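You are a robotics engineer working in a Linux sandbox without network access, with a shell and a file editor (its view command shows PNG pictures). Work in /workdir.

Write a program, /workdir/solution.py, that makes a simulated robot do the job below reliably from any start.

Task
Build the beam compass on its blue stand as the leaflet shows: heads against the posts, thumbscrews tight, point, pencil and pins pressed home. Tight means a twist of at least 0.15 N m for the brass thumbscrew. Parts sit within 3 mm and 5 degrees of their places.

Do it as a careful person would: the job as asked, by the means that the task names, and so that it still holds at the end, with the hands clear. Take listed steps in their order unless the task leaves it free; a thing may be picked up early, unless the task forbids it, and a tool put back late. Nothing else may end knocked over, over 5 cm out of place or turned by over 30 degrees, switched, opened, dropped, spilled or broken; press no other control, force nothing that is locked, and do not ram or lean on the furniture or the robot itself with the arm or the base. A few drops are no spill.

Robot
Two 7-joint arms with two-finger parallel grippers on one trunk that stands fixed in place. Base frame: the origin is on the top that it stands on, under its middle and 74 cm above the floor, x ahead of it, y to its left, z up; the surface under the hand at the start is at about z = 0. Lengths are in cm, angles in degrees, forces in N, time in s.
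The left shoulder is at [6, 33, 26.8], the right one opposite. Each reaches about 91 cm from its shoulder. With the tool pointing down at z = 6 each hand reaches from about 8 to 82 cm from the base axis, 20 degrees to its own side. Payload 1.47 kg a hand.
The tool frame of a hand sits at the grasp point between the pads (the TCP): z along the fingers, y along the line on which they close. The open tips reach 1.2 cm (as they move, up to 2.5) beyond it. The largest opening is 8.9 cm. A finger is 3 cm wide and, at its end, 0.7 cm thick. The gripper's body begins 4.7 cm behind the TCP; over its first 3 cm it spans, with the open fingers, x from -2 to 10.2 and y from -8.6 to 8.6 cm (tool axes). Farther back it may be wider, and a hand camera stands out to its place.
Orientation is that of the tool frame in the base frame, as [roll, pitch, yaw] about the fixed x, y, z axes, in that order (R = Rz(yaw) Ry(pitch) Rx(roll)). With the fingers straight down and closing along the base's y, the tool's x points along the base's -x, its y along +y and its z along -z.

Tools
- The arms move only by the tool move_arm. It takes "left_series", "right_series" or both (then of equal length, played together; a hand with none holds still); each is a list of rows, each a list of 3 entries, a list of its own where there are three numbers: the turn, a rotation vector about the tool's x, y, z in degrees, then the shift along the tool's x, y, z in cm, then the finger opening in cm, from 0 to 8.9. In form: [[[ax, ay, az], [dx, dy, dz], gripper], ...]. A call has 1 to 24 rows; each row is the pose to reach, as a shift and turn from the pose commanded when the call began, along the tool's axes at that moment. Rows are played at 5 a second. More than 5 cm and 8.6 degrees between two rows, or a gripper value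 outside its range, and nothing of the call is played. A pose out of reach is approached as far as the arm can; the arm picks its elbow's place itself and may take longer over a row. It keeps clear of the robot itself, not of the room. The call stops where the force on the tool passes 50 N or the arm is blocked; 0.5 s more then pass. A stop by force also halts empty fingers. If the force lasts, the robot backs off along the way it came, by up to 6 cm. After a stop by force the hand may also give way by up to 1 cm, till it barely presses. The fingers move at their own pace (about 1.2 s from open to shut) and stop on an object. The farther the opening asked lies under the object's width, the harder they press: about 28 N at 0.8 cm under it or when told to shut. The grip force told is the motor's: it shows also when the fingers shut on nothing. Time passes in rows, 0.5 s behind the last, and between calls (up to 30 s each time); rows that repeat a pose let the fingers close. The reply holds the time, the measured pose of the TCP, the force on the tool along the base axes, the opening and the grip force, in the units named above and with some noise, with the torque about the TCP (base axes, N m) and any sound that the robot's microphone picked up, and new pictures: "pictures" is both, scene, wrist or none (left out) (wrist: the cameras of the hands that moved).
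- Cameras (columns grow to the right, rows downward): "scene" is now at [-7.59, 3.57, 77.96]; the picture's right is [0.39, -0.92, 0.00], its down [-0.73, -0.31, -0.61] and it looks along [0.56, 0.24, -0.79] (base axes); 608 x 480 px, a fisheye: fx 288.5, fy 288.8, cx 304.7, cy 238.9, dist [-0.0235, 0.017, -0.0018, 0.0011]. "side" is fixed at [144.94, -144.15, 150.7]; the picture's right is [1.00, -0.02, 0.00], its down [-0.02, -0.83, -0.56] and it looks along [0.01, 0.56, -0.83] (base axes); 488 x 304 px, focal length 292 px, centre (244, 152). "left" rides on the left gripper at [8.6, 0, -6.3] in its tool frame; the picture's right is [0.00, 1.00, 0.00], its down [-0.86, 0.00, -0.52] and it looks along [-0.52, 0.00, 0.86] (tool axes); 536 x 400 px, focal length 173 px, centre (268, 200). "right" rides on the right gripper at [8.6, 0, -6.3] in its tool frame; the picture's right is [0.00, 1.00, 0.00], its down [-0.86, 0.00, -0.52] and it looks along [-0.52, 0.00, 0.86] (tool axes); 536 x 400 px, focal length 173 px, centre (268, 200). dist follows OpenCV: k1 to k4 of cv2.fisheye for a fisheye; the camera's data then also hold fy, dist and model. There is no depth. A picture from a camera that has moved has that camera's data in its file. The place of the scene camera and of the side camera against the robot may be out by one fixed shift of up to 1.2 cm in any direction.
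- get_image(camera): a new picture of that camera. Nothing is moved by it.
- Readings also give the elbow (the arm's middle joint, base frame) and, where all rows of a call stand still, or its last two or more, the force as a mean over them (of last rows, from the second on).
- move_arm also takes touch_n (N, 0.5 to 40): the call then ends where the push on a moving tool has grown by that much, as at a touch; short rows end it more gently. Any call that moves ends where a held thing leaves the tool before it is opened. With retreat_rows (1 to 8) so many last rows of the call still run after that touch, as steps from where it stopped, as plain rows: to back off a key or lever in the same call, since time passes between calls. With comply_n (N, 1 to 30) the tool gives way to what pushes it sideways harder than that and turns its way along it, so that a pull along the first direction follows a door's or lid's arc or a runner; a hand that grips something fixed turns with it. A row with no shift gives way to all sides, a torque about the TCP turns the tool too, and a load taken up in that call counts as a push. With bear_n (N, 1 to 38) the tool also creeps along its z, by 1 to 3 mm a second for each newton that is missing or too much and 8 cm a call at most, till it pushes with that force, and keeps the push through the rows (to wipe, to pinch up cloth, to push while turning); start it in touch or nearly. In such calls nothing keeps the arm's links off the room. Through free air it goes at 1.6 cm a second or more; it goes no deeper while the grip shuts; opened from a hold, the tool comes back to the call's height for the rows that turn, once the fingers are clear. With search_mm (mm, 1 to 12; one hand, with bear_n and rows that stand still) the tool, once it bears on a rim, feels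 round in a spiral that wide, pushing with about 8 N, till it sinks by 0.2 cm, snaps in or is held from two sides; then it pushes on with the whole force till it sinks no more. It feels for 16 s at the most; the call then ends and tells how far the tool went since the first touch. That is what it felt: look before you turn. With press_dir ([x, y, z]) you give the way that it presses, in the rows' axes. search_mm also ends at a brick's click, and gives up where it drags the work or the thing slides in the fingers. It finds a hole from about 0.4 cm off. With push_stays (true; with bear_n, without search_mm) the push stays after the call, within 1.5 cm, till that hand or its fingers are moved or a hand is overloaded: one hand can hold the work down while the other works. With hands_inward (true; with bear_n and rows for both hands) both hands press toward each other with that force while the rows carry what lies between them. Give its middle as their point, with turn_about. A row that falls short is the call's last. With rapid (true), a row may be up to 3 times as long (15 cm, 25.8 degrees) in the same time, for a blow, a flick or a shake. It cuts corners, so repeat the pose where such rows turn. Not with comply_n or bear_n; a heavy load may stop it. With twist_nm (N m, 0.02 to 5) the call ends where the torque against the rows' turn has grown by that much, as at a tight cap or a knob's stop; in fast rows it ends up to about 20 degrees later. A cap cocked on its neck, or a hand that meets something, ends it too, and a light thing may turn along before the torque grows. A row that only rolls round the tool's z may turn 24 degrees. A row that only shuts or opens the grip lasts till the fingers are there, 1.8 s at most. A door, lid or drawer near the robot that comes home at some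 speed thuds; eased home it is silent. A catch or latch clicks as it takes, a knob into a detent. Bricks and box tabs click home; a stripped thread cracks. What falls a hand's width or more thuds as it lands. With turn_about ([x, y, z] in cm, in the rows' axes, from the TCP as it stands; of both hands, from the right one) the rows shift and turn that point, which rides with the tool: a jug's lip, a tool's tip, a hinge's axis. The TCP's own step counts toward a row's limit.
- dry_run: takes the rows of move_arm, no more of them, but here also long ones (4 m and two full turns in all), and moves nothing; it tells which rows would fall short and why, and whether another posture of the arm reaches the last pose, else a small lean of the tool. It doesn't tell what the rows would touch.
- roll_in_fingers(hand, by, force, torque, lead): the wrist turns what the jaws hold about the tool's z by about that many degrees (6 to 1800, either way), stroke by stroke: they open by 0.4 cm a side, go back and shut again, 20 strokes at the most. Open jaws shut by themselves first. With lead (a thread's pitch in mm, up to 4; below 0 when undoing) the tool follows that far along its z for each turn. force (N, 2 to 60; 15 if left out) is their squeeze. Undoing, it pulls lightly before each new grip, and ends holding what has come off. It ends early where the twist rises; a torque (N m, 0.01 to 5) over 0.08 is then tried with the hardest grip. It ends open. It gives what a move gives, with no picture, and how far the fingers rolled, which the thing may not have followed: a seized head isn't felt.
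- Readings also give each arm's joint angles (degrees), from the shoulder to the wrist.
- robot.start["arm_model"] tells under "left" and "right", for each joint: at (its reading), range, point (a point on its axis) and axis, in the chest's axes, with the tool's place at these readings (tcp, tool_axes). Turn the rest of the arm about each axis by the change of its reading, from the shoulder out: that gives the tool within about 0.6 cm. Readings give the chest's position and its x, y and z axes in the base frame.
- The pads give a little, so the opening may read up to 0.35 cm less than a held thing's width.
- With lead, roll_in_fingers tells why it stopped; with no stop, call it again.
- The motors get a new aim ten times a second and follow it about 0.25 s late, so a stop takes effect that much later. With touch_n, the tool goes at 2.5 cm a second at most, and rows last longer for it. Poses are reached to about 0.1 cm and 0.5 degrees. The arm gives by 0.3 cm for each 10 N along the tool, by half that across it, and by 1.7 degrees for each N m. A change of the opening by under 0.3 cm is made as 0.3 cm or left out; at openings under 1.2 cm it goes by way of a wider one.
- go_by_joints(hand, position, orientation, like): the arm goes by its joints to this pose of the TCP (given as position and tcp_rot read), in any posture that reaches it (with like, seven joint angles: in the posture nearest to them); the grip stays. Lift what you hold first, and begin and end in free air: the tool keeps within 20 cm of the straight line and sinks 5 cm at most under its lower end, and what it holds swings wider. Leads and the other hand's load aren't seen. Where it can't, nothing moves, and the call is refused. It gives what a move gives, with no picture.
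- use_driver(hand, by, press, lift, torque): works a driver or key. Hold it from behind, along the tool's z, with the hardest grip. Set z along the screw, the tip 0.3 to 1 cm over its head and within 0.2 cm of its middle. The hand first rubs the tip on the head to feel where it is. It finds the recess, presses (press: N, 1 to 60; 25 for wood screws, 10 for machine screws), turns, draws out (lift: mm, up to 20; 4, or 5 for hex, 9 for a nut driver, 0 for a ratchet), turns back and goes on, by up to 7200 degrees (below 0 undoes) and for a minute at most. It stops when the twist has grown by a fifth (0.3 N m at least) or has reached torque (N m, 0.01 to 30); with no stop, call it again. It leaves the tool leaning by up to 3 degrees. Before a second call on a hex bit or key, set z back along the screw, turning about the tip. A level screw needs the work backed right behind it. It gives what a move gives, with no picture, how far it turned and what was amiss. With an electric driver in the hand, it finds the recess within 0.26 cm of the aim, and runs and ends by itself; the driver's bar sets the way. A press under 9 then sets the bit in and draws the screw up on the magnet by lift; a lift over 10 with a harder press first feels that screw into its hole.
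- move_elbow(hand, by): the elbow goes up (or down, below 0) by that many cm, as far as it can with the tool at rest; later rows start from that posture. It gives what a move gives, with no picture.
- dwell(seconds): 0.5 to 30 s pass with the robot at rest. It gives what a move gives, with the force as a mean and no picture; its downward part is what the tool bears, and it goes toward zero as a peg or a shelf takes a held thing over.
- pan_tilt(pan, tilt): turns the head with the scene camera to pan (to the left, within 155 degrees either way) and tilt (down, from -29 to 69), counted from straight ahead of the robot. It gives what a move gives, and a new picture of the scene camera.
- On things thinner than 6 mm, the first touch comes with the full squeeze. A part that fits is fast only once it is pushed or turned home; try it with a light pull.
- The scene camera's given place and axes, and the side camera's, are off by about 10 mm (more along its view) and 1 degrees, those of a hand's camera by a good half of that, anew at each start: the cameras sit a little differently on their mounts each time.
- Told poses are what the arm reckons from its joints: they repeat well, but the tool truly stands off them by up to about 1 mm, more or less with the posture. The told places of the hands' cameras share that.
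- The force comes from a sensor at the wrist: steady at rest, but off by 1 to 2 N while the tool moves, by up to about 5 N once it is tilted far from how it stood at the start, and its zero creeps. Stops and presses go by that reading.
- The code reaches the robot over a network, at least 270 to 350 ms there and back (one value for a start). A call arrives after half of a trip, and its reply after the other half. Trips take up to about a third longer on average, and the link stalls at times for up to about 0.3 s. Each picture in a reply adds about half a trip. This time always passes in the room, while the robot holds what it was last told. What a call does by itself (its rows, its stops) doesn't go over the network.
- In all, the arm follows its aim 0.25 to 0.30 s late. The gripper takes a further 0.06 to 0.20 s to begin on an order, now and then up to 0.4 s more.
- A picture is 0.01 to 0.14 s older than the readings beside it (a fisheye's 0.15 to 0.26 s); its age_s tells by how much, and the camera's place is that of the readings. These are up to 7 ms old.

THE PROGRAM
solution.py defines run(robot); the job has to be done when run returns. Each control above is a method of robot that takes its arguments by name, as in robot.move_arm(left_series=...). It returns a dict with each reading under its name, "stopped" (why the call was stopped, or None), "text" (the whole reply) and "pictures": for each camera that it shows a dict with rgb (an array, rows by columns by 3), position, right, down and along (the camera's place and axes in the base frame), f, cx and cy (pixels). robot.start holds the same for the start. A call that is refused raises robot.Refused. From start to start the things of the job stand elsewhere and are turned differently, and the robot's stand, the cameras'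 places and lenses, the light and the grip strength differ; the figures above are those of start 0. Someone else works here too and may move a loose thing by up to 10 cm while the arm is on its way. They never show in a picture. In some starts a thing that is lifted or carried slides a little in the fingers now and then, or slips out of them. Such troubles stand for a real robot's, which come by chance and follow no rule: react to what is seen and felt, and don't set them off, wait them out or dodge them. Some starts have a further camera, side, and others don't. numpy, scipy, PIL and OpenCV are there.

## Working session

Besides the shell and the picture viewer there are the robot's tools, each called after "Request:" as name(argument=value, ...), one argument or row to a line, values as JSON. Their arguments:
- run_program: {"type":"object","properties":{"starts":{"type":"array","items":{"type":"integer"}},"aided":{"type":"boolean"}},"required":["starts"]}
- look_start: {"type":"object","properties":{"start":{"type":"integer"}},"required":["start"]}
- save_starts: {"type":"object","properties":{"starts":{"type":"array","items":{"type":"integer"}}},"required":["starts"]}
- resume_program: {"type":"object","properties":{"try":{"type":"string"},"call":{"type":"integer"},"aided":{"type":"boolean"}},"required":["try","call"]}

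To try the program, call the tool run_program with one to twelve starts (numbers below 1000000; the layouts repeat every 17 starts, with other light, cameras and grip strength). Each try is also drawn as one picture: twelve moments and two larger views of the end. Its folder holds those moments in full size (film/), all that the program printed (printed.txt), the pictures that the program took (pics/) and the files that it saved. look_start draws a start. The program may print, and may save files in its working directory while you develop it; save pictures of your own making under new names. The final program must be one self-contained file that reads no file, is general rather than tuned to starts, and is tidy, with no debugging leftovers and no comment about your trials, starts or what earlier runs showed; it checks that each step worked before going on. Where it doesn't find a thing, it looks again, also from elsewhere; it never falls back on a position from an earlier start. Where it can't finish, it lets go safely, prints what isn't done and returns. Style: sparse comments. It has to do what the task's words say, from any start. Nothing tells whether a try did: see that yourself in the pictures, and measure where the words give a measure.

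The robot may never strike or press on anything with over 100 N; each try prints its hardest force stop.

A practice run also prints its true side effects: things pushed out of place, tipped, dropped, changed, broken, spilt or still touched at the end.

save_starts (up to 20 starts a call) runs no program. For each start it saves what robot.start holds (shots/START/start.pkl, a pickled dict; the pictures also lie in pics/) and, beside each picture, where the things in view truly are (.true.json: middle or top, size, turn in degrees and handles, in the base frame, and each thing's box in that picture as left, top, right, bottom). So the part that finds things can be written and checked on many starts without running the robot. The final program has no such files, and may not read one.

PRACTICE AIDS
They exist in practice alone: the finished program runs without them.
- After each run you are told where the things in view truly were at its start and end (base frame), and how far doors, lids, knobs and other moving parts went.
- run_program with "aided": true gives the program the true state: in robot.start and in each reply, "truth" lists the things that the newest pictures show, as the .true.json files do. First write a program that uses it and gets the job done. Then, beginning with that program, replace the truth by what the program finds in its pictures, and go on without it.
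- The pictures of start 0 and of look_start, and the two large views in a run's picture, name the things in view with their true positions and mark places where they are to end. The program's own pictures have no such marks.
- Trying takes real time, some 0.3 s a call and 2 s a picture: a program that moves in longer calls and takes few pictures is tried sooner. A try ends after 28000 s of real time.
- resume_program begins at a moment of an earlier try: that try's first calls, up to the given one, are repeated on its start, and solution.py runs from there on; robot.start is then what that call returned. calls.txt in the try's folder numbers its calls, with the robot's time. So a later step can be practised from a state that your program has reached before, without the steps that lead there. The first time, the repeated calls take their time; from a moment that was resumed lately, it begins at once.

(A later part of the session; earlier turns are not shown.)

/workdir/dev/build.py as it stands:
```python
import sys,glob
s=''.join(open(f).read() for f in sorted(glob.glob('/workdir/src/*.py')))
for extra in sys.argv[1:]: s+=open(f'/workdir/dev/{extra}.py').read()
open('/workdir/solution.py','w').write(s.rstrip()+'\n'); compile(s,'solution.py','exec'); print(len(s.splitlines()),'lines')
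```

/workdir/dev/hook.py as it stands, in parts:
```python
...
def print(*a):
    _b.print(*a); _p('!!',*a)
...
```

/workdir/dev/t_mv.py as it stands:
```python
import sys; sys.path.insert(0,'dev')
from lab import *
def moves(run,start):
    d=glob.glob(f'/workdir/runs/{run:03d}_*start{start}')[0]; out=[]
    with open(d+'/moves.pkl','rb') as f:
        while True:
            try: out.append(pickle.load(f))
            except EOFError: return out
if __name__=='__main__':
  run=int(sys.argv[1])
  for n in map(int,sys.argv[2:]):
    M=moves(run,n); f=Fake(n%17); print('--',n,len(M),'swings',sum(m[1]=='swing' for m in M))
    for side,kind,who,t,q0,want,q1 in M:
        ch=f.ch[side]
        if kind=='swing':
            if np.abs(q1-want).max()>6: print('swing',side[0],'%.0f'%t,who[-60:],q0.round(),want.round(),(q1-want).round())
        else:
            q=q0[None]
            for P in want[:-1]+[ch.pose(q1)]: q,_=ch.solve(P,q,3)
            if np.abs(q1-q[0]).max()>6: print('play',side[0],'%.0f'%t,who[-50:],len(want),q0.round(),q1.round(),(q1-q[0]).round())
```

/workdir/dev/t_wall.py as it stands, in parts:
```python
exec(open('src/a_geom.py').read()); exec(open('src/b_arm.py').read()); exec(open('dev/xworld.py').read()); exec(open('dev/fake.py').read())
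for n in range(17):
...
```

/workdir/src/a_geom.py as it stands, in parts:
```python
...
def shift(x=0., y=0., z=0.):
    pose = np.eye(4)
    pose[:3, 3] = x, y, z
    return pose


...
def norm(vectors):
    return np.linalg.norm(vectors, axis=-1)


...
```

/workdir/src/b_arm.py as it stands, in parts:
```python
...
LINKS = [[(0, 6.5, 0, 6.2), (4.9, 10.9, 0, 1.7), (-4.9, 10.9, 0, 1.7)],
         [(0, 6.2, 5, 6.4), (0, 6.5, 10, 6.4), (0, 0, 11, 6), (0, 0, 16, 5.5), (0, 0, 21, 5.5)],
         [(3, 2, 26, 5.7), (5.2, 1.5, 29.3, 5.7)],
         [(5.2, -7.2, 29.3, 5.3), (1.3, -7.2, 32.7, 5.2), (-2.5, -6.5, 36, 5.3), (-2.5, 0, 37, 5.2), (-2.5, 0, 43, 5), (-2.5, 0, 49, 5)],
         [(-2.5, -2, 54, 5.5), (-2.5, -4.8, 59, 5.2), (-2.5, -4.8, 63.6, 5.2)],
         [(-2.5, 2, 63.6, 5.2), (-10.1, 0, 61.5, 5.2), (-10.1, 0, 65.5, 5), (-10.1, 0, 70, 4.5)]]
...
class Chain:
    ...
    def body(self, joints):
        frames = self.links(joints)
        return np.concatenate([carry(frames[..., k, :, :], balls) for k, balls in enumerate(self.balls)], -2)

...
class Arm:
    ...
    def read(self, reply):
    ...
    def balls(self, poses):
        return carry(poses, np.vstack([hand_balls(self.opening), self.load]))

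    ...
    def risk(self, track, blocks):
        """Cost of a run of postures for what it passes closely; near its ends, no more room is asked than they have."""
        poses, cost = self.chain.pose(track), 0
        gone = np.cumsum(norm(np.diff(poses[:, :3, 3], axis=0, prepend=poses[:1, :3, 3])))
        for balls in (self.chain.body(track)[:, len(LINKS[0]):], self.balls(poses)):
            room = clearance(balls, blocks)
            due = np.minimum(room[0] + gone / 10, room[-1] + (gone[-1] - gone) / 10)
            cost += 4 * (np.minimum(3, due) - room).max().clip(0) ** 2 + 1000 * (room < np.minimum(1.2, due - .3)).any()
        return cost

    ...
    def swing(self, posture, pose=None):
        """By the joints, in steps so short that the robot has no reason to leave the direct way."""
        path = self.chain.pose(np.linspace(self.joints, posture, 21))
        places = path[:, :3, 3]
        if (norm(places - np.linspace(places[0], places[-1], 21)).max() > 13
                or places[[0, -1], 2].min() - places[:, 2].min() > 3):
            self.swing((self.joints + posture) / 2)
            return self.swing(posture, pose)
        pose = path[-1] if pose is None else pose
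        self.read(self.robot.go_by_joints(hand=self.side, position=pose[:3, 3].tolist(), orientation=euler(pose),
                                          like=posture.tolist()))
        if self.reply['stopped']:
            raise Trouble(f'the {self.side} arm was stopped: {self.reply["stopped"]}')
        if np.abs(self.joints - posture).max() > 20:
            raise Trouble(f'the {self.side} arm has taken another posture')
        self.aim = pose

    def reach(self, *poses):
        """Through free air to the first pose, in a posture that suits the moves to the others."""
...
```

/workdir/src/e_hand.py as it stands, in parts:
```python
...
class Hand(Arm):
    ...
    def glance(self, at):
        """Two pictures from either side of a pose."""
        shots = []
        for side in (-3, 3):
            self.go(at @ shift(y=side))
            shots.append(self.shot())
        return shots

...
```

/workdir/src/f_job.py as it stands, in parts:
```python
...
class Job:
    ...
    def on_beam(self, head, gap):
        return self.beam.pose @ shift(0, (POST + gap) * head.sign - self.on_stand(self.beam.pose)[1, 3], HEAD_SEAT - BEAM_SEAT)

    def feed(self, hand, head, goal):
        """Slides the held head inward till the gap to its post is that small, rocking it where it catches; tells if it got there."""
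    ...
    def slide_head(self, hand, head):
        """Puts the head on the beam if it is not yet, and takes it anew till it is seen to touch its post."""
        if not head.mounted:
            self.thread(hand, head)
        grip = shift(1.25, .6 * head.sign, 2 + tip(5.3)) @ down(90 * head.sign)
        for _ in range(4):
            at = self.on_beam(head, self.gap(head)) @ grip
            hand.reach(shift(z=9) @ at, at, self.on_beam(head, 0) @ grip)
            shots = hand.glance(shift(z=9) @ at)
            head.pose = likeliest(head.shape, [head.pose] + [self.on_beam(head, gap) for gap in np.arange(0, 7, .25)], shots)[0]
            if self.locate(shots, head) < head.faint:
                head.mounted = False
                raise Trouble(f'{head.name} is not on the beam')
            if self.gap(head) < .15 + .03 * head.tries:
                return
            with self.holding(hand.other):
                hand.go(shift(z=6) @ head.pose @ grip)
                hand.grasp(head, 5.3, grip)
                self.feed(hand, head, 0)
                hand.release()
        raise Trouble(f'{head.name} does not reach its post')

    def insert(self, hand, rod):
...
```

```bash
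cd /workdir && sed -n 240,310p runs/049_start9/trace.txt | cut -c1-220; cat > dev/t_nf.py <<'E'
import sys; sys.path.insert(0,'dev')
from t_mv import *
M=moves(49,9)
for m in M:
    if 760<m[3]<1000 and m[0]=='left': print(m[0],m[1],m[2][-50:],'%.0f'%m[3],m[6].round())
E
python3 dev/t_nf.py
```

```text
      gap 0.23 true 0.05
      l touch {'touch_n': 3} off [-0.   -0.01  0.55] at [38.97 12.19 10.93] F [0.4 0.4 0.3] w 0.0  TOUCH 
      felt -0.05 holding
      l holding {'bear_n': 15, 'push_stays': True, 'comply_n': 1} off [ 0.    0.01 -0.01] at [38.97 12.2  10.92] F [ 0.7 -0.2 14.8] w 0.0   
   shot 74 r t=798 slide_head>grasp
      confirm d=[-0.02 -0.06 -0.  ] dark [38.97 -5.24  5.9  -0.06  0.73  0.01] m=0.78 [74] err [-0.06  0.06  0.09] tilt 0
      r grasp {'touch_n': 5} off [-0.01  0.03  0.02] at [40.28 -5.81 11.17] F [-0.5  0.3  0.9] w 6.53   
      r grasp {'touch_n': 5} off [ 0.03  0.02 -0.  ] at [40.3  -5.82 10.15] F [-0.6  0.3  0.6] w 6.53   
   shot 75 r t=804 slide_head>grasp
      confirm d=[ 0.01  0.01 -0.  ] dark [38.98 -5.23  5.9  -0.12  0.65  0.12] m=0.75 [74, 75] err [-0.05 -0.03  0.08] tilt 0
      r feed {'touch_n': 4, 'comply_n': 1.5} off [ 0.01 -0.93  0.02] at [40.3  -5.74 10.18] F [-0.6 -0.5  0.7] w 5.29  TOUCH 
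      r feed {'bear_n': 4} off [0.03 0.03 0.  ] at [40.33 -5.71 10.18] F [-0.7 -2.9  0.8] w 5.29   
      r feed {'touch_n': 4, 'comply_n': 1.5} off [-0.01 -1.03  0.02] at [40.33 -5.71 10.18] F [-0.6 -0.9  0.6] w 5.29  TOUCH 
      r feed {'bear_n': 4} off [0.02 0.03 0.  ] at [40.35 -5.68 10.18] F [-1.  -3.1  1.6] w 5.29   
      r feed {'touch_n': 4, 'comply_n': 1.5} off [-0.01 -1.02  0.06] at [40.35 -5.67 10.19] F [-1.  -0.5  0.9] w 5.29  TOUCH 
      r feed {'bear_n': 4} off [ 0.01  0.02 -0.01] at [40.36 -5.65 10.18] F [-1.3 -4.3  2.5] w 5.29   
!! the dark head: the dark head does not reach its post
   shot 76 r t=835 survey>look
   shot 77 r t=838 survey>look
      sight 0.55 0.22 0.14 0.14 thumbscrew [ 39.66 -31.92   1.38 -33.1  -68.95 -43.74] m=0.55 [76, 77] err [-0.01 -0.04  0.25] tilt 73
      sight 0.56 0.50 0.26 0.19 steel [ 48.49 -17.94   1.15   0.04   0.45  -0.55] m=0.28 [76, 77] err [-0.08 -0.05  0.22] tilt 1
      sight 0.59 0.34 0.29 0.29 stop pin [ 46.06 -33.8    1.72 119.46 -15.41 119.39] m=0.59 [76, 77] err [0.02 0.02 0.22] tilt 90
   shot 78 r t=846 slide_head>glance
   shot 79 r t=849 slide_head>glance
      locate d=[0.06 0.14 0.02] compass stand [38.97  5.26  0.02  0.13  0.06  0.2 ] m=0.52 [78, 79] err [-0.02  0.05  0.02] tilt 0
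      locate d=[-0.01  0.02 -0.13] dark [39.   -5.16  5.82  0.09  0.55  0.12] m=0.76 [78, 79] err [-0.03  0.04 -0.09] tilt 1
      gap -0.03 true -0.05
== step upset the red head t=830 cpu 98 real 1344
   shot 80 l t=855 upset>find>close_ups>look
   shot 81 l t=858 upset>find>close_ups>look
      sight 0.71 0.71 red [44.98 23.3   0.9  -0.12  0.11 89.61] m=0.71 [80, 81] err [-0.01 -0.05  0.  ] tilt 0
   plan _upset the red head 10.6s cost 12 ('pick', array([44.99, 24.56,  4.02]), array([-180.  ,   -0.15,  -90.39]), 'put z', array([ 0., -0., -1.]), 'x', array([-0.01, -1.  ,  0.  ]), 'grip', array([1.25, 0.  , 3.12]))
   shot 82 l t=877 upset>pick>grasp
      confirm d=[ 0.02  0.06 -0.  ] red [45.   23.36  0.91 -0.22 -0.02 89.53] m=0.73 [82] err [0.01 0.01 0.  ] tilt 0
      l grasp {'touch_n': 5} off [-0.03 -0.04 -0.04] at [44.97 24.58  4.98] F [ 0.1  0.6 -0.4] w 4.17   
      l grasp {'touch_n': 5} off [ 0.02 -0.03  0.04] at [45.02 24.59  4.06] F [0.3 0.5 0. ] w 4.17   
   shot 83 l t=882 upset>pick>grasp
      confirm d=[-0.01 -0.    0.  ] red [44.99 23.35  0.92 -0.39  0.16 89.48] m=0.73 [82, 83] err [-0.01  0.01  0.01] tilt 0
   drop 1000.0
!! the red head: the left arm does not reach there
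      l lay {'touch_n': 3} off [-0.01  0.04  0.02] at [44.98 24.69  5.35] F [0.4 0.4 0. ] w 2.99   
      l lay {'touch_n': 3} off [ 0.02 -0.01  0.5 ] at [45.01 24.64  4.06] F [0.3 0.6 0.6] w 2.99  TOUCH 
   shot 84 l t=912 survey>look
   shot 85 l t=915 survey>look
      sight 0.65 red [44.92 23.41  0.79  0.78  1.4  89.51] m=0.65 [84, 85] err [-0.03 -0.02 -0.12] tilt 0
      sight 0.65 0.13 0.11 thumbscrew [ 44.37  37.05   1.05  65.71 -50.9   88.22] m=0.65 [84, 85] err [-0.03 -0.   -0.05] tilt 73
      sight 0.46 0.10 0.09 0.09 pencil [48.56 27.99  0.74 -0.4   0.7  -1.61] m=0.46 [84, 85] err [ 0.01  0.02 -0.19] tilt 1
      sight 0.67 0.25 0.23 0.23 stop pin [  46.41   39.61    1.38 -115.84  -21.67 -115.62] m=0.67 [84, 85] err [ 0.03  0.11 -0.12] tilt 90
   shot 86 l t=925 upset>find>close_ups>look
   shot 87 l t=929 upset>find>close_ups>look
      sight 0.71 0.71 red [45.03 23.4   0.97 -0.04  0.12 89.46] m=0.71 [86, 87] err [ 0.04 -0.05  0.07] tilt 0
   plan _upset the red head 12.1s cost 7 ('pick', array([45.04, 24.66,  4.02]), array([-179.95,    0.1 ,   89.46]), 'put z', array([-0., -0., -1.]), 'x', array([ 0.01,  1.  , -0.  ]), 'grip', array([1.25, 0.  , 3.12]))
   shot 88 l t=944 upset>pick>grasp
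      confirm d=[-0.01  0.    0.01] red [45.02 23.4   0.92 -0.03  0.19 89.48] m=0.82 [88] err [ 0.04 -0.04  0.01] tilt 0
      l grasp {'touch_n': 5} off [-0.01  0.04 -0.01] at [45.03 24.7   5.02] F [ 0.4  0.3 -0.1] w 4.2   
      l grasp {'touch_n': 5} off [ 0.11 -0.06  0.12] at [45.15 24.6   4.15] F [-0.1  0.3  3.7] w 4.2   
   shot 89 l t=950 upset>pick>grasp
      confirm d=[0.02 0.02 0.04] red [45.05 23.42  0.96 -0.31 -0.09 89.56] m=0.79 [88, 89] err [ 0.05 -0.02  0.06] tilt 0
   drop 5.055777088084062
== step slide_head the red head t=969 cpu 132 real 1512
!! the red head: the left arm finds no free way
      CLOSE 1.0 l [ 101.2  -89.4 -100.3   91.2  -19.4   74.8  -95.3] recover>move
   shot 90 l t=977 survey>look
   shot 91 l t=980 survey>look
      sight 0.54 red [ 58.56  27.5    2.2  -74.59 -65.62 -74.49] m=0.54 [90, 91] err [ 0.09 -0.02 -0.15] tilt 90
      sight 0.65 0.13 0.09 thumbscrew [ 44.39  37.01   1.17  65.81 -51.24  87.88] m=0.65 [90, 91] err [-0.02 -0.05  0.06] tilt 73
      sight 0.48 0.14 0.10 0.07 pencil [48.51 28.13  1.1  -0.07  1.45 -0.76] m=0.48 [90, 91] err [0.01 0.03 0.17] tilt 2
      sight 0.66 0.26 0.25 0.21 stop pin [  46.39   39.52    1.5  -115.85  -21.84 -115.4 ] m=0.66 [90, 91] err [ 0.01  0.02 -0.01] tilt 90
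   shot 92 l t=992 slide_head>thread>fetch>find>close_ups>look
   shot 93 l t=995 slide_head>thread>fetch>find>close_ups>look
      sight 0.59 0.58 0.53 red [ 58.52  27.48   2.38 -74.82 -64.98 -74.53] m=0.59 [92, 93] err [ 0.06 -0.04  0.04] tilt 90
left play slide_head>holding>move 773 [ 75. -15. -41. 138. -12.  54. 132.]
left swing slide_head>holding>park>reach 776 [ 78. -66. -53. 129. -48. 100.  39.]
left swing slide_head>holding>reach 786 [ 78. -16. -44. 139. -13.  53. 133.]
left play slide_head>holding>grip 787 [ 78. -16. -44. 139. -13.  53. 133.]
left play slide_head>holding>touch>settle>go>move 789 [ 78.  -8. -46. 143.  -8.  43. 129.]
left play slide_head>holding>touch>move 792 [ 78.  -6. -46. 143.  -7.  41. 128.]
left play slide_head>holding>bear 795 [ 78.  -6. -46. 143.  -6.  41. 127.]
left play slide_head>holding>move 827 [ 75. -15. -41. 138. -12.  54. 132.]
left swing slide_head>holding>park>reach 830 [ 78. -66. -53. 129. -48. 100.  39.]
left swing upset>find>close_ups>look>reach 855 [ 78. -19. -67. 145. -25.  45.  11.]
left swing upset>find>close_ups>look>reach 858 [ 70.  -6. -54. 142.  -7.  42.  92.]
left swing upset>pick>reach 874 [107. -74. -81. 135. -73.  85. -28.]
left play upset>pick>grasp>grip 877 [107. -74. -81. 135. -73.  85. -28.]
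left play upset>pick>grasp>move 880 [108. -76. -89. 137. -80.  80. -27.]
left play upset>pick>grasp>move 882 [108. -76. -91. 137. -81.  80. -26.]
left play upset>pick>grasp>settle>go>move 884 [108. -76. -91. 137. -81.  80. -26.]
left play upset>pick>grasp>grip 887 [107. -77. -91. 137. -81.  79. -27.]
left play upset>pick>go>move 888 [106. -74. -80. 135. -72.  85. -29.]
left play recover>move 893 [106. -72. -73. 132. -65.  90. -30.]
left play recover>lay>reach>go>move 895 [107. -74. -81. 135. -73.  85. -28.]
left play recover>lay>move 900 [108. -76. -88. 137. -79.  81. -27.]
left play recover>lay>move 903 [107. -76. -91. 137. -81.  79. -27.]
left play recover>lay>release>grip 905 [107. -76. -91. 137. -81.  79. -27.]
left play recover>lay>release>go>move 907 [106. -74. -83. 136. -74.  83. -28.]
left swing survey>look>reach 912 [ 85. -52. -46. 143. -48.  74.  62.]
left swing survey>look>reach 915 [ 73. -29. -50. 134. -36.  77. 130.]
left swing upset>find>close_ups>look>reach 925 [ 79. -19. -68. 146. -26.  45.  11.]
left swing upset>find>close_ups>look>reach 929 [ 69.  -6. -53. 142.  -7.  42.  91.]
left play upset>pick>reach>go>move 943 [ 66.  -2. -54. 142.  -3.  40. 103.]
left play upset>pick>grasp>grip 944 [ 66.  -2. -54. 142.  -3.  40. 103.]
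left play upset>pick>grasp>move 948 [ 65.  10. -52. 143.  16.  32.  89.]
left play upset>pick>grasp>move 950 [ 64.  12. -50. 143.  20.  30.  87.]
left play upset>pick>grasp>settle>go>move 952 [ 64.  12. -50. 143.  20.  30.  87.]
left play upset>pick>grasp>grip 955 [ 64.  12. -50. 143.  20.  30.  87.]
left play upset>pick>go>move 956 [ 68.  -5. -56. 142.  -6.  41. 106.]
left swing upset>reach>swing 961 [ 84. -44. -73. 122. -10.  54.  11.]
left swing upset>reach>swing 964 [102. -86. -89. 104. -20.  66. -80.]
left swing upset>reach 964 [102. -86. -89. 104. -20.  66. -80.]
left swing upset>reach 965 [ 104.  -92. -104.  102.  -22.   60.  -93.]
left play upset>release>grip 967 [ 104.  -92. -104.  102.  -22.   60.  -93.]
left play upset>release>go>move 969 [ 102.  -91. -102.   97.  -21.   68.  -94.]
left play recover>move 972 [ 101.  -89. -100.   91.  -19.   75.  -95.]
left swing survey>look>reach 977 [ 88. -55. -47. 143. -51.  76.  64.]
left swing survey>look>reach 980 [ 73. -29. -50. 134. -36.  77. 130.]
left swing slide_head>thread>fetch>find>close_ups>look>reach 992 [ 52.  22. -52. 117.  22.  51. -33.]
left swing slide_head>thread>fetch>find>close_ups>look>reach 995 [ 62.  33. -63. 112.  36.  57.  53.]
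```

```bash
cd /workdir && python3 - <<'E'
import re
p='src/b_arm.py'; s=open(p).read()
s=s.replace("""        for balls in (self.chain.body(track)[:, len(LINKS[0]):], self.balls(poses)):
""","""        for balls, least in ((self.chain.body(track)[:, len(LINKS[0]):], .5), (self.balls(poses), 1.2)):
""").replace("1000 * (room < np.minimum(1.2, due - .3)).any()","1000 * (room < np.minimum(least, due - .3)).any()")
s=s.replace("""        if np.abs(self.joints - posture).max() > 20:
""","""        if norm(self.chain.body(self.joints) - self.chain.body(posture))[len(LINKS[0]) + 2:].max() > 10:
""")
open(p,'w').write(s)
p='src/f_job.py'; s=open(p).read()
s=s.replace("""            hand.reach(shift(z=9) @ at, at, self.on_beam(head, 0) @ grip)
            shots = hand.glance(shift(z=9) @ at)
""","""            above = shift(z=8.3) @ at @ shift(2.7)
            hand.reach(above, at, self.on_beam(head, 0) @ grip)
            shots = hand.glance(above)
""")
s=s.replace("self.feed(hand, head, 0)\n","self.feed(hand, head, .05)\n")
open(p,'w').write(s)
E
ls runs/049_start9 runs/032_start4; ls runs | wc -l; python3 dev/build.py hook
```

```text
runs/032_start4:
calls.txt
film
film.png
pics
printed.txt
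shots.pkl
solution.py
trace.txt

runs/049_start9:
calls.txt
film
film.png
moves.pkl
pics
printed.txt
shots.pkl
solution.py
trace.txt
70
1619 lines
```

```bash
cd /workdir && sed -i 's/self.chain.body(posture))\[len(LINKS\[0\]) + 2:\].max() > 10/self.chain.body(posture)).max() > 10/' src/b_arm.py && grep -n "> 10" src/b_arm.py && python3 dev/build.py hook
```

```text
246:        if norm(self.chain.body(self.joints) - self.chain.body(posture)).max() > 10:
1619 lines
```

Request:
run_program(
  starts=[4,5,6,7,8,9,10,11,12,13,15,16],
  aided=true,
)

```text
start 4: the program ran to its end; ended at 1618 s after 682 calls; force stops 0; side effects: none; picture: runs/050_start4/film.png
truly, at the start (base frame, cm): compass beam middle [51.9, 0.2, 2.3], turned 82.0 degrees; dark sliding head middle [39.4, -16.2, 2.7], turned -160.0 degrees; red sliding head middle [32.4, 28.2, 2.7], turned -159.0 degrees; brass thumbscrew middle [35.4, -30.5, 1.7], turned -57.0 degrees; steel centre point middle [48.5, -18.0, 4.9], turned 90.0 degrees; black stop pin middle [44.8, -34.5, 1.5], turned -98.0 degrees; brass thumbscrew middle [36.0, 37.3, 1.7], turned -164.0 degrees; blue pencil stub middle [48.6, 28.0, 4.9], turned 90.0 degrees; black stop pin middle [44.4, 42.6, 1.5], turned -120.0 degrees; compass stand middle [39.5, 5.0, 4.6], turned 90.0 degrees; compass board middle [44.5, 5.0, 2.2], turned 90.0 degrees; compass leaflet middle [16.6, 0.3, 13.3], turned 90.0 degrees
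truly, at the end (base frame, cm): compass beam middle [39.0, 5.0, 7.6], turned -90.0 degrees; dark sliding head middle [40.2, -5.5, 7.7], turned 89.0 degrees; red sliding head middle [40.2, 15.5, 7.7], turned 89.0 degrees; brass thumbscrew middle [39.0, -5.5, 10.6], turned -160.0 degrees; steel centre point middle [41.8, -5.5, 7.3], turned 153.0 degrees; black stop pin middle [39.0, -9.8, 8.7], turned -72.0 degrees; brass thumbscrew middle [39.0, 15.5, 10.6], turned -95.0 degrees; blue pencil stub middle [41.8, 15.4, 7.3], turned 28.0 degrees; black stop pin middle [39.0, 19.8, 8.7], turned 106.0 degrees; compass stand middle [39.5, 5.0, 4.6], turned 90.0 degrees; compass board middle [44.5, 5.0, 2.2], turned 90.0 degrees
The compass is built.

start 5: the program ran to its end; ended at 1886 s after 792 calls; force stops 0; side effects: none; picture: runs/050_start5/film.png
truly, at the start (base frame, cm): compass beam middle [54.0, 5.0, 2.7], turned 90.0 degrees; dark sliding head middle [32.1, -17.0, 2.7], turned 9.0 degrees; red sliding head middle [36.1, 25.8, 2.7], turned 19.0 degrees; brass thumbscrew middle [37.9, -22.7, 1.7], turned -36.0 degrees; steel centre point middle [48.5, -18.0, 4.9], turned 90.0 degrees; black stop pin middle [42.9, -27.1, 1.5], turned 123.0 degrees; brass thumbscrew middle [38.5, 36.0, 3.0], turned 90.0 degrees; blue pencil stub middle [48.6, 28.0, 4.9], turned 90.0 degrees; black stop pin middle [44.9, 39.9, 1.5], turned -111.0 degrees; compass stand middle [39.5, 5.0, 4.6], turned 90.0 degrees; compass board middle [44.5, 5.0, 2.2], turned 90.0 degrees; compass leaflet middle [16.7, 0.4, 13.3], turned 89.0 degrees
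truly, at the end (base frame, cm): compass beam middle [38.9, 5.0, 7.6], turned -90.0 degrees; dark sliding head middle [40.2, -5.5, 7.7], turned 89.0 degrees; red sliding head middle [40.2, 15.4, 7.7], turned 89.0 degrees; brass thumbscrew middle [39.0, -5.5, 10.6], turned -148.0 degrees; steel centre point middle [41.7, -5.6, 7.3], turned 145.0 degrees; black stop pin middle [38.9, -9.8, 8.7], turned -74.0 degrees; brass thumbscrew middle [39.0, 15.5, 10.6], turned -61.0 degrees; blue pencil stub middle [41.7, 15.4, 7.3], turned 22.0 degrees; black stop pin middle [39.0, 19.8, 8.7], turned 105.0 degrees; compass stand middle [39.4, 5.0, 4.6], turned 90.0 degrees; compass board middle [44.5, 5.0, 2.2], turned 90.0 degrees
the dark head: it no longer lies where it was seen
the right pin: it found no way there; nothing moved
the right pin: it found no way there; nothing moved
The compass is built.

start 6: the program ran to its end; ended at 11 s after 1 calls; force stops 0; side effects: none; picture: runs/050_start6/film.png
truly, at the start (base frame, cm): compass beam middle [54.2, -2.0, 2.7], turned -82.0 degrees; dark sliding head middle [33.8, -24.9, 2.7], turned -59.0 degrees; red sliding head middle [39.5, 20.3, 2.7], turned -163.0 degrees; brass thumbscrew middle [37.8, -33.1, 1.7], turned 176.0 degrees; steel centre point middle [48.5, -22.9, 4.9], turned 90.0 degrees; brass thumbscrew middle [37.4, 37.4, 1.7], turned 175.0 degrees; blue pencil stub middle [48.6, 23.0, 4.9], turned 90.0 degrees; black stop pin middle [47.4, 37.5, 1.5], turned 129.0 degrees; compass leaflet middle [16.5, 2.8, 13.3], turned 91.0 degrees; compass board middle [44.5, 0.0, 2.2], turned 90.0 degrees
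truly, at the end (base frame, cm): compass beam middle [54.2, -2.0, 2.7], turned -82.0 degrees; dark sliding head middle [33.8, -24.9, 2.7], turned -59.0 degrees; red sliding head middle [39.5, 20.3, 2.7], turned -163.0 degrees; brass thumbscrew middle [37.8, -33.1, 1.7], turned 176.0 degrees; steel centre point middle [48.5, -22.9, 4.9], turned 90.0 degrees; brass thumbscrew middle [37.4, 37.4, 1.7], turned 175.0 degrees; blue pencil stub middle [48.6, 23.0, 4.9], turned 90.0 degrees; black stop pin middle [47.4, 37.5, 1.5], turned 129.0 degrees; compass board middle [44.5, 0.0, 2.2], turned 90.0 degrees
getting bearings: the right arm finds no free way
getting bearings: the right arm finds no free way
getting bearings: the right arm finds no free way
getting bearings: the right arm finds no free way
getting bearings: the right arm finds no free way
getting bearings: the right arm finds no free way
getting bearings: the right arm finds no free way
Not mounted: the beam, the dark head, the red head, the right thumbscrew, the left thumbscrew, the point, the pencil, the right pin, the left pin

start 7: the program ran to its end; ended at 1547 s after 645 calls; force stops 0; side effects: none; picture: runs/050_start7/film.png
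truly, at the start (base frame, cm): compass beam middle [51.7, 0.4, 2.4], turned 69.0 degrees; dark sliding head middle [28.7, -25.3, 2.7], turned 112.0 degrees; red sliding head middle [37.5, 20.1, 2.7], turned -81.0 degrees; brass thumbscrew middle [39.3, -38.0, 1.7], turned -145.0 degrees; steel centre point middle [48.5, -23.0, 4.9], turned 90.0 degrees; black stop pin middle [41.8, -29.2, 1.5], turned 123.0 degrees; brass thumbscrew middle [37.2, 28.5, 1.7], turned 130.0 degrees; blue pencil stub middle [48.6, 23.0, 4.9], turned 90.0 degrees; black stop pin middle [47.2, 29.7, 1.5], turned -94.0 degrees; compass stand middle [39.5, 0.0, 4.6], turned 90.0 degrees; compass board middle [44.5, 0.0, 2.2], turned 90.0 degrees; compass leaflet middle [16.2, 1.0, 13.3], turned 88.0 degrees
truly, at the end (base frame, cm): compass beam middle [39.0, 0.0, 7.6], turned -90.0 degrees; dark sliding head middle [40.2, -10.5, 7.7], turned 89.0 degrees; red sliding head middle [40.3, 10.5, 7.7], turned 89.0 degrees; brass thumbscrew middle [39.1, -10.5, 10.6], turned -169.0 degrees; steel centre point middle [41.8, -10.6, 7.3], turned 145.0 degrees; black stop pin middle [41.8, -29.2, 1.5], turned 123.0 degrees; brass thumbscrew middle [39.1, 10.5, 10.6], turned -158.0 degrees; blue pencil stub middle [41.8, 10.4, 7.3], turned 21.0 degrees
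the left thumbscrew: it found no way there; nothing moved
the right pin: it no longer lies where it was seen
the right pin: it no longer lies where it was seen
the right pin: it no longer lies where it was seen
the right pin: it no longer lies where it was seen
the right pin: it no longer lies where it was seen
the right pin: it no longer lies where it was seen
the right pin: it no longer lies where it was seen
Not mounted: the right pin, the left pin

start 8: the program ran to its end; ended at 1534 s after 694 calls; force stops 0; side effects: none; picture: runs/050_start8/film.png
truly, at the start (base frame, cm): compass beam middle [54.0, 0.0, 2.7], turned 90.0 degrees; dark sliding head middle [33.0, -25.2, 2.7], turned -93.0 degrees; red sliding head middle [38.0, 22.1, 2.7], turned -148.0 degrees; brass thumbscrew middle [41.2, -32.1, 1.7], turned 18.0 degrees; steel centre point middle [48.5, -23.0, 4.9], turned 90.0 degrees; black stop pin middle [43.2, -39.4, 1.5], turned -96.0 degrees; brass thumbscrew middle [40.0, 39.5, 1.7], turned -140.0 degrees; blue pencil stub middle [48.6, 23.0, 4.9], turned 90.0 degrees; black stop pin middle [46.3, 38.3, 1.5], turned 132.0 degrees; compass stand middle [39.5, 0.0, 4.6], turned 90.0 degrees; compass board middle [44.5, 0.0, 2.2], turned 90.0 degrees; compass leaflet middle [16.1, -2.3, 13.3], turned 91.0 degrees
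truly, at the end (base frame, cm): compass beam middle [39.0, 0.0, 7.6], turned -90.0 degrees; dark sliding head middle [40.2, -10.5, 7.7], turned 90.0 degrees; red sliding head middle [40.2, 10.4, 7.7], turned 90.0 degrees; brass thumbscrew middle [37.1, -22.2, 3.0], turned -64.0 degrees; steel centre point middle [48.5, -23.0, 4.9], turned 90.0 degrees; black stop pin middle [43.2, -39.4, 1.5], turned -96.0 degrees; brass thumbscrew middle [40.0, 39.5, 1.7], turned -139.0 degrees; blue pencil stub middle [48.6, 23.0, 4.9], turned 90.0 degrees
the right thumbscrew: it found no way there; nothing moved
the right thumbscrew: no grip suits it
the right thumbscrew: it is not to be seen
the right thumbscrew: it is not to be seen
the right thumbscrew: it is not to be seen
the right thumbscrew: it is not to be seen
the right thumbscrew: it is not to be seen
Not mounted: the right thumbscrew, the left thumbscrew, the point, the pencil, the right pin, the left pin

start 9: the program ran to its end; ended at 2714 s after 1161 calls; force stops 0; side effects: none; picture: runs/050_start9/film.png
truly, at the start (base frame, cm): compass beam middle [53.4, 1.4, 2.5], turned 101.0 degrees; dark sliding head middle [40.1, -20.0, 2.7], turned -66.0 degrees; red sliding head middle [45.0, 24.5, 2.7], turned 180.0 degrees; brass thumbscrew middle [38.4, -30.2, 1.7], turned -3.0 degrees; steel centre point middle [48.5, -17.9, 4.9], turned 90.0 degrees; black stop pin middle [47.1, -34.2, 1.5], turned -103.0 degrees; brass thumbscrew middle [44.9, 35.0, 1.7], turned 60.0 degrees; blue pencil stub middle [48.6, 28.0, 4.9], turned 90.0 degrees; black stop pin middle [47.4, 39.8, 1.5], turned 111.0 degrees; compass stand middle [39.5, 5.0, 4.6], turned 90.0 degrees; compass board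 middle [44.5, 5.0, 2.2], turned 90.0 degrees
truly, at the end (base frame, cm): compass beam middle [38.9, 5.2, 7.6], turned 90.0 degrees; dark sliding head middle [40.2, -5.3, 7.7], turned 89.0 degrees; red sliding head middle [40.2, 15.7, 7.7], turned 89.0 degrees; brass thumbscrew middle [39.0, -5.2, 10.6], turned 164.0 degrees; steel centre point middle [41.7, -5.3, 7.3], turned 153.0 degrees; black stop pin middle [39.0, -9.6, 8.7], turned -73.0 degrees; brass thumbscrew middle [39.1, 15.7, 10.6], turned -138.0 degrees; blue pencil stub middle [41.8, 15.7, 7.3], turned 27.0 degrees; compass stand middle [39.4, 5.2, 4.6], turned 90.0 degrees; compass board middle [44.5, 5.1, 2.2], turned 90.0 degrees
the dark head: the dark head does not reach its post
the right pin: it does not stand in its hole
the right pin: it is not to be seen
the right pin: it is not to be seen
the right pin: it is not to be seen
the right pin: it is not to be seen
the right pin: it is not to be seen
the right pin: it is not to be seen
Not mounted: the right pin, the left pin

start 10: the program ran to its end; ended at 11 s after 1 calls; force stops 0; side effects: none; picture: runs/050_start10/film.png
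truly, at the start (base frame, cm): compass beam middle [54.0, 5.0, 2.7], turned 90.0 degrees; dark sliding head middle [37.8, -18.7, 2.7], turned -174.0 degrees; red sliding head middle [38.5, 26.7, 2.7], turned 58.0 degrees; brass thumbscrew middle [34.7, -35.2, 1.7], turned -126.0 degrees; steel centre point middle [48.5, -17.9, 4.9], turned 90.0 degrees; brass thumbscrew middle [44.5, 45.9, 1.7], turned 136.0 degrees; blue pencil stub middle [48.6, 28.0, 4.9], turned 90.0 degrees; black stop pin middle [47.7, 40.7, 1.5], turned 165.0 degrees; compass stand middle [39.5, 5.0, 4.6], turned 90.0 degrees; compass leaflet middle [16.8, 2.8, 13.3], turned 91.0 degrees
truly, at the end (base frame, cm): compass beam middle [54.0, 5.0, 2.7], turned 90.0 degrees; dark sliding head middle [37.8, -18.7, 2.7], turned -174.0 degrees; red sliding head middle [38.5, 26.7, 2.7], turned 58.0 degrees; brass thumbscrew middle [34.7, -35.2, 1.7], turned -126.0 degrees; steel centre point middle [48.5, -17.9, 4.9], turned 90.0 degrees; brass thumbscrew middle [44.5, 45.9, 1.7], turned 136.0 degrees; blue pencil stub middle [48.6, 28.0, 4.9], turned 90.0 degrees; black stop pin middle [47.7, 40.7, 1.5], turned 165.0 degrees; compass stand middle [39.5, 5.0, 4.6], turned 90.0 degrees; compass board middle [44.5, 5.0, 2.2], turned 90.0 degrees
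getting bearings: the right arm finds no free way
getting bearings: the right arm finds no free way
getting bearings: the right arm finds no free way
getting bearings: the right arm finds no free way
getting bearings: the right arm finds no free way
getting bearings: the right arm finds no free way
getting bearings: the right arm finds no free way
Not mounted: the beam, the dark head, the red head, the right thumbscrew, the left thumbscrew, the point, the pencil, the right pin, the left pin

start 11: the program ran to its end; ended at 1634 s after 746 calls; force stops 0; side effects: none; picture: runs/050_start11/film.png
truly, at the start (base frame, cm): compass beam middle [54.0, -5.0, 2.7], turned 90.0 degrees; dark sliding head middle [31.6, -27.5, 2.7], turned -79.0 degrees; red sliding head middle [43.6, 19.3, 2.7], turned 24.0 degrees; brass thumbscrew middle [35.8, -32.7, 1.7], turned 146.0 degrees; steel centre point middle [48.5, -28.0, 4.9], turned 90.0 degrees; black stop pin middle [46.6, -41.5, 1.5], turned 176.0 degrees; brass thumbscrew middle [42.5, 37.0, 1.3], turned 81.0 degrees; blue pencil stub middle [48.6, 18.0, 4.9], turned 90.0 degrees; black stop pin middle [45.2, 29.1, 1.5], turned -139.0 degrees; compass stand middle [39.5, -5.0, 4.6], turned 90.0 degrees; compass board middle [44.5, -5.0, 2.2], turned 90.0 degrees; compass leaflet middle [16.5, -5.3, 13.3], turned 92.0 degrees
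truly, at the end (base frame, cm): compass beam middle [39.1, -5.1, 7.6], turned 90.0 degrees; dark sliding head middle [40.4, -15.5, 7.7], turned 89.0 degrees; red sliding head middle [40.4, 5.4, 7.7], turned 89.0 degrees; brass thumbscrew middle [39.2, -15.5, 10.6], turned -151.0 degrees; steel centre point middle [41.9, -15.6, 7.3], turned 149.0 degrees; black stop pin middle [39.2, -19.9, 8.7], turned -102.0 degrees; brass thumbscrew middle [39.2, 5.5, 10.6], turned -110.0 degrees; black stop pin middle [45.3, 29.1, 1.5], turned -142.0 degrees; compass stand middle [39.6, -5.0, 4.6], turned 90.0 degrees; compass board middle [44.5, -5.0, 2.2], turned 90.0 degrees; compass leaflet middle [16.5, -5.3, 13.3], turned 92.0 degrees
the left pin: it found no way there; nothing moved
the left pin: it found no way there; nothing moved
the left pin: it found no way there; nothing moved
the left pin: it found no way there; nothing moved
the left pin: it found no way there; nothing moved
the left pin: it found no way there; nothing moved
the left pin: it found no way there; nothing moved
Not mounted: the left pin

start 12: the program ran to its end; ended at 1123 s after 500 calls; force stops 0; side effects: none; picture: runs/050_start12/film.png
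truly, at the start (base frame, cm): compass beam middle [51.1, -9.5, 2.3], turned -102.0 degrees; dark sliding head middle [41.5, -25.6, 2.7], turned -72.0 degrees; red sliding head middle [31.2, 18.5, 2.7], turned 179.0 degrees; brass thumbscrew middle [40.6, -44.4, 1.7], turned -67.0 degrees; steel centre point middle [48.5, -28.0, 4.9], turned 90.0 degrees; black stop pin middle [44.3, -45.7, 1.5], turned 141.0 degrees; brass thumbscrew middle [39.9, 33.0, 1.7], turned 51.0 degrees; blue pencil stub middle [48.6, 18.0, 4.9], turned 90.0 degrees; black stop pin middle [44.3, 29.6, 1.5], turned 124.0 degrees; compass stand middle [39.5, -5.0, 4.6], turned 90.0 degrees; compass board middle [44.5, -5.0, 2.2], turned 90.0 degrees; compass leaflet middle [16.2, 2.0, 13.3], turned 88.0 degrees
truly, at the end (base frame, cm): compass beam middle [39.0, -5.0, 7.6], turned 90.0 degrees; dark sliding head middle [40.3, -15.5, 7.7], turned 89.0 degrees; red sliding head middle [40.3, 5.4, 7.7], turned 90.0 degrees; brass thumbscrew middle [39.0, -15.5, 10.6], turned 164.0 degrees; steel centre point middle [48.6, -28.0, 4.9], turned 90.0 degrees; black stop pin middle [44.3, -45.7, 1.5], turned 140.0 degrees; brass thumbscrew middle [33.0, 32.1, 1.7], turned 40.0 degrees; blue pencil stub middle [48.6, 18.0, 4.9], turned 90.0 degrees; black stop pin middle [44.3, 29.6, 1.5], turned 124.0 degrees; compass stand middle [39.6, -5.0, 4.6], turned 90.0 degrees; compass board middle [44.5, -5.0, 2.2], turned 90.0 degrees
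the left thumbscrew: it found no way there; nothing moved
the left thumbscrew: it found no way there; nothing moved
the left thumbscrew: it found no way there; nothing moved
the left thumbscrew: it found no way there; nothing moved
the left thumbscrew: it found no way there; nothing moved
the left thumbscrew: it found no way there; nothing moved
the left thumbscrew: it found no way there; nothing moved
Not mounted: the left thumbscrew, the point, the pencil, the right pin, the left pin

start 13: the program ran to its end; ended at 2250 s after 984 calls; force stops 0; side effects: none; picture: runs/050_start13/film.png
truly, at the start (base frame, cm): compass beam middle [53.4, -8.3, 2.4], turned -81.0 degrees; dark sliding head middle [33.8, -29.7, 2.7], turned 3.0 degrees; red sliding head middle [37.6, 16.6, 2.7], turned -125.0 degrees; brass thumbscrew middle [33.5, -45.5, 1.7], turned -99.0 degrees; steel centre point middle [48.5, -28.0, 4.9], turned 90.0 degrees; black stop pin middle [42.2, -36.5, 1.5], turned 105.0 degrees; brass thumbscrew middle [41.7, 25.9, 1.7], turned 61.0 degrees; blue pencil stub middle [48.6, 18.0, 4.9], turned 90.0 degrees; black stop pin middle [45.9, 28.4, 1.5], turned -140.0 degrees; compass stand middle [39.5, -5.0, 4.6], turned 90.0 degrees; compass board middle [44.5, -5.0, 2.2], turned 90.0 degrees; compass leaflet middle [17.1, -2.9, 13.3], turned 89.0 degrees
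truly, at the end (base frame, cm): compass beam middle [39.1, -5.0, 7.6], turned -90.0 degrees; dark sliding head middle [40.3, -15.5, 7.7], turned 89.0 degrees; red sliding head middle [40.3, 5.5, 7.7], turned 89.0 degrees; brass thumbscrew middle [39.1, -15.5, 10.6], turned -111.0 degrees; steel centre point middle [41.8, -15.5, 7.3], turned 166.0 degrees; black stop pin middle [39.1, -19.8, 8.7], turned -74.0 degrees; brass thumbscrew middle [39.2, 5.5, 10.6], turned -133.0 degrees; blue pencil stub middle [41.9, 5.5, 7.3], turned 26.0 degrees; black stop pin middle [38.8, 16.9, 1.5], turned -43.0 degrees; compass stand middle [39.6, -5.0, 4.6], turned 90.0 degrees; compass board middle [44.5, -5.0, 2.2], turned 90.0 degrees
the red head: the left arm was stopped: stopped (left hand): the held thing left the tool; the commanded pose is now the measured one
the right thumbscrew: it found no way there; nothing moved
the right thumbscrew: the right hand was stopped: stopped in row 4 (right hand): the held thing left the tool; the commanded pose is now the measured one
the left pin: it found no way there; nothing moved
the left pin: it found no way there; nothing moved
the left pin: it found no way there; nothing moved
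the left pin: it found no way there; nothing moved
the left pin: it found no way there; nothing moved
the left pin: it found no way there; nothing moved
the left pin: it found no way there; nothing moved
Not mounted: the left pin

start 15: the program ran to its end; ended at 11 s after 1 calls; force stops 0; side effects: none; picture: runs/050_start15/film.png
truly, at the start (base frame, cm): compass beam middle [54.1, 9.2, 2.7], turned 91.0 degrees; dark sliding head middle [42.3, -17.4, 2.7], turned -27.0 degrees; red sliding head middle [36.3, 29.8, 2.7], turned -68.0 degrees; brass thumbscrew middle [37.5, -31.1, 1.7], turned -118.0 degrees; steel centre point middle [48.5, -17.9, 4.9], turned 90.0 degrees; black stop pin middle [45.0, -31.1, 1.5], turned 150.0 degrees; brass thumbscrew middle [39.1, 40.7, 1.7], turned 132.0 degrees; blue pencil stub middle [48.6, 28.0, 4.9], turned 90.0 degrees; black stop pin middle [45.3, 38.4, 1.5], turned -129.0 degrees; compass leaflet middle [16.7, 3.3, 13.3], turned 92.0 degrees; compass stand middle [39.5, 5.0, 4.6], turned 90.0 degrees
truly, at the end (base frame, cm): compass beam middle [54.1, 9.2, 2.7], turned 91.0 degrees; dark sliding head middle [42.3, -17.4, 2.7], turned -27.0 degrees; red sliding head middle [36.3, 29.8, 2.7], turned -68.0 degrees; brass thumbscrew middle [37.5, -31.1, 1.7], turned -118.0 degrees; steel centre point middle [48.5, -17.9, 4.9], turned 90.0 degrees; black stop pin middle [45.0, -31.1, 1.5], turned 150.0 degrees; brass thumbscrew middle [39.1, 40.7, 1.7], turned 132.0 degrees; blue pencil stub middle [48.6, 28.0, 4.9], turned 90.0 degrees; black stop pin middle [45.3, 38.4, 1.5], turned -129.0 degrees; compass stand middle [39.5, 5.0, 4.6], turned 90.0 degrees; compass board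 middle [44.5, 5.0, 2.2], turned 90.0 degrees
getting bearings: the right arm finds no free way
getting bearings: the right arm finds no free way
getting bearings: the right arm finds no free way
getting bearings: the right arm finds no free way
getting bearings: the right arm finds no free way
getting bearings: the right arm finds no free way
getting bearings: the right arm finds no free way
Not mounted: the beam, the dark head, the red head, the right thumbscrew, the left thumbscrew, the point, the pencil, the right pin, the left pin

start 16: the program ran to its end; ended at 1850 s after 820 calls; force stops 0; side effects: none; picture: runs/050_start16/film.png
truly, at the start (base frame, cm): compass beam middle [52.4, -1.2, 2.5], turned -110.0 degrees; dark sliding head middle [32.2, -33.2, 2.7], turned 102.0 degrees; red sliding head middle [34.9, 13.4, 2.7], turned 81.0 degrees; brass thumbscrew middle [34.3, -43.4, 1.7], turned -126.0 degrees; steel centre point middle [48.5, -28.0, 4.9], turned 90.0 degrees; black stop pin middle [47.0, -41.2, 1.5], turned 136.0 degrees; brass thumbscrew middle [35.3, 32.5, 1.7], turned 161.0 degrees; blue pencil stub middle [48.6, 18.0, 4.9], turned 90.0 degrees; black stop pin middle [43.8, 28.5, 1.5], turned -159.0 degrees; compass stand middle [39.5, -5.0, 4.6], turned 90.0 degrees; compass leaflet middle [16.8, -1.6, 13.3], turned 91.0 degrees; compass board middle [44.5, -5.0, 2.2], turned 90.0 degrees
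truly, at the end (base frame, cm): compass beam middle [39.1, -5.2, 7.6], turned 90.0 degrees; dark sliding head middle [40.3, -15.7, 7.7], turned 88.0 degrees; red sliding head middle [40.4, 5.3, 7.7], turned 89.0 degrees; brass thumbscrew middle [39.1, -15.6, 10.6], turned -164.0 degrees; steel centre point middle [41.8, -15.7, 7.3], turned 135.0 degrees; black stop pin middle [47.5, -41.6, 1.5], turned -39.0 degrees; brass thumbscrew middle [39.3, 5.3, 10.6], turned -109.0 degrees; blue pencil stub middle [42.0, 5.3, 7.3], turned 30.0 degrees; compass stand middle [39.6, -5.2, 4.6], turned 90.0 degrees; compass board middle [44.5, -5.0, 2.2], turned 90.0 degrees
the left thumbscrew: it found no way there; nothing moved
the left thumbscrew: it found no way there; nothing moved
the left thumbscrew: it found no way there; nothing moved
the left thumbscrew: it found no way there; nothing moved
the left thumbscrew: it found no way there; nothing moved
the right pin: it found no way there; nothing moved
the right pin: it found no way there; nothing moved
the right pin: it found no way there; nothing moved
the right pin: it found no way there; nothing moved
the right pin: it found no way there; nothing moved
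the right pin: it found no way there; nothing moved
the right pin: it found no way there; nothing moved
Not mounted: the right pin, the left pin
```

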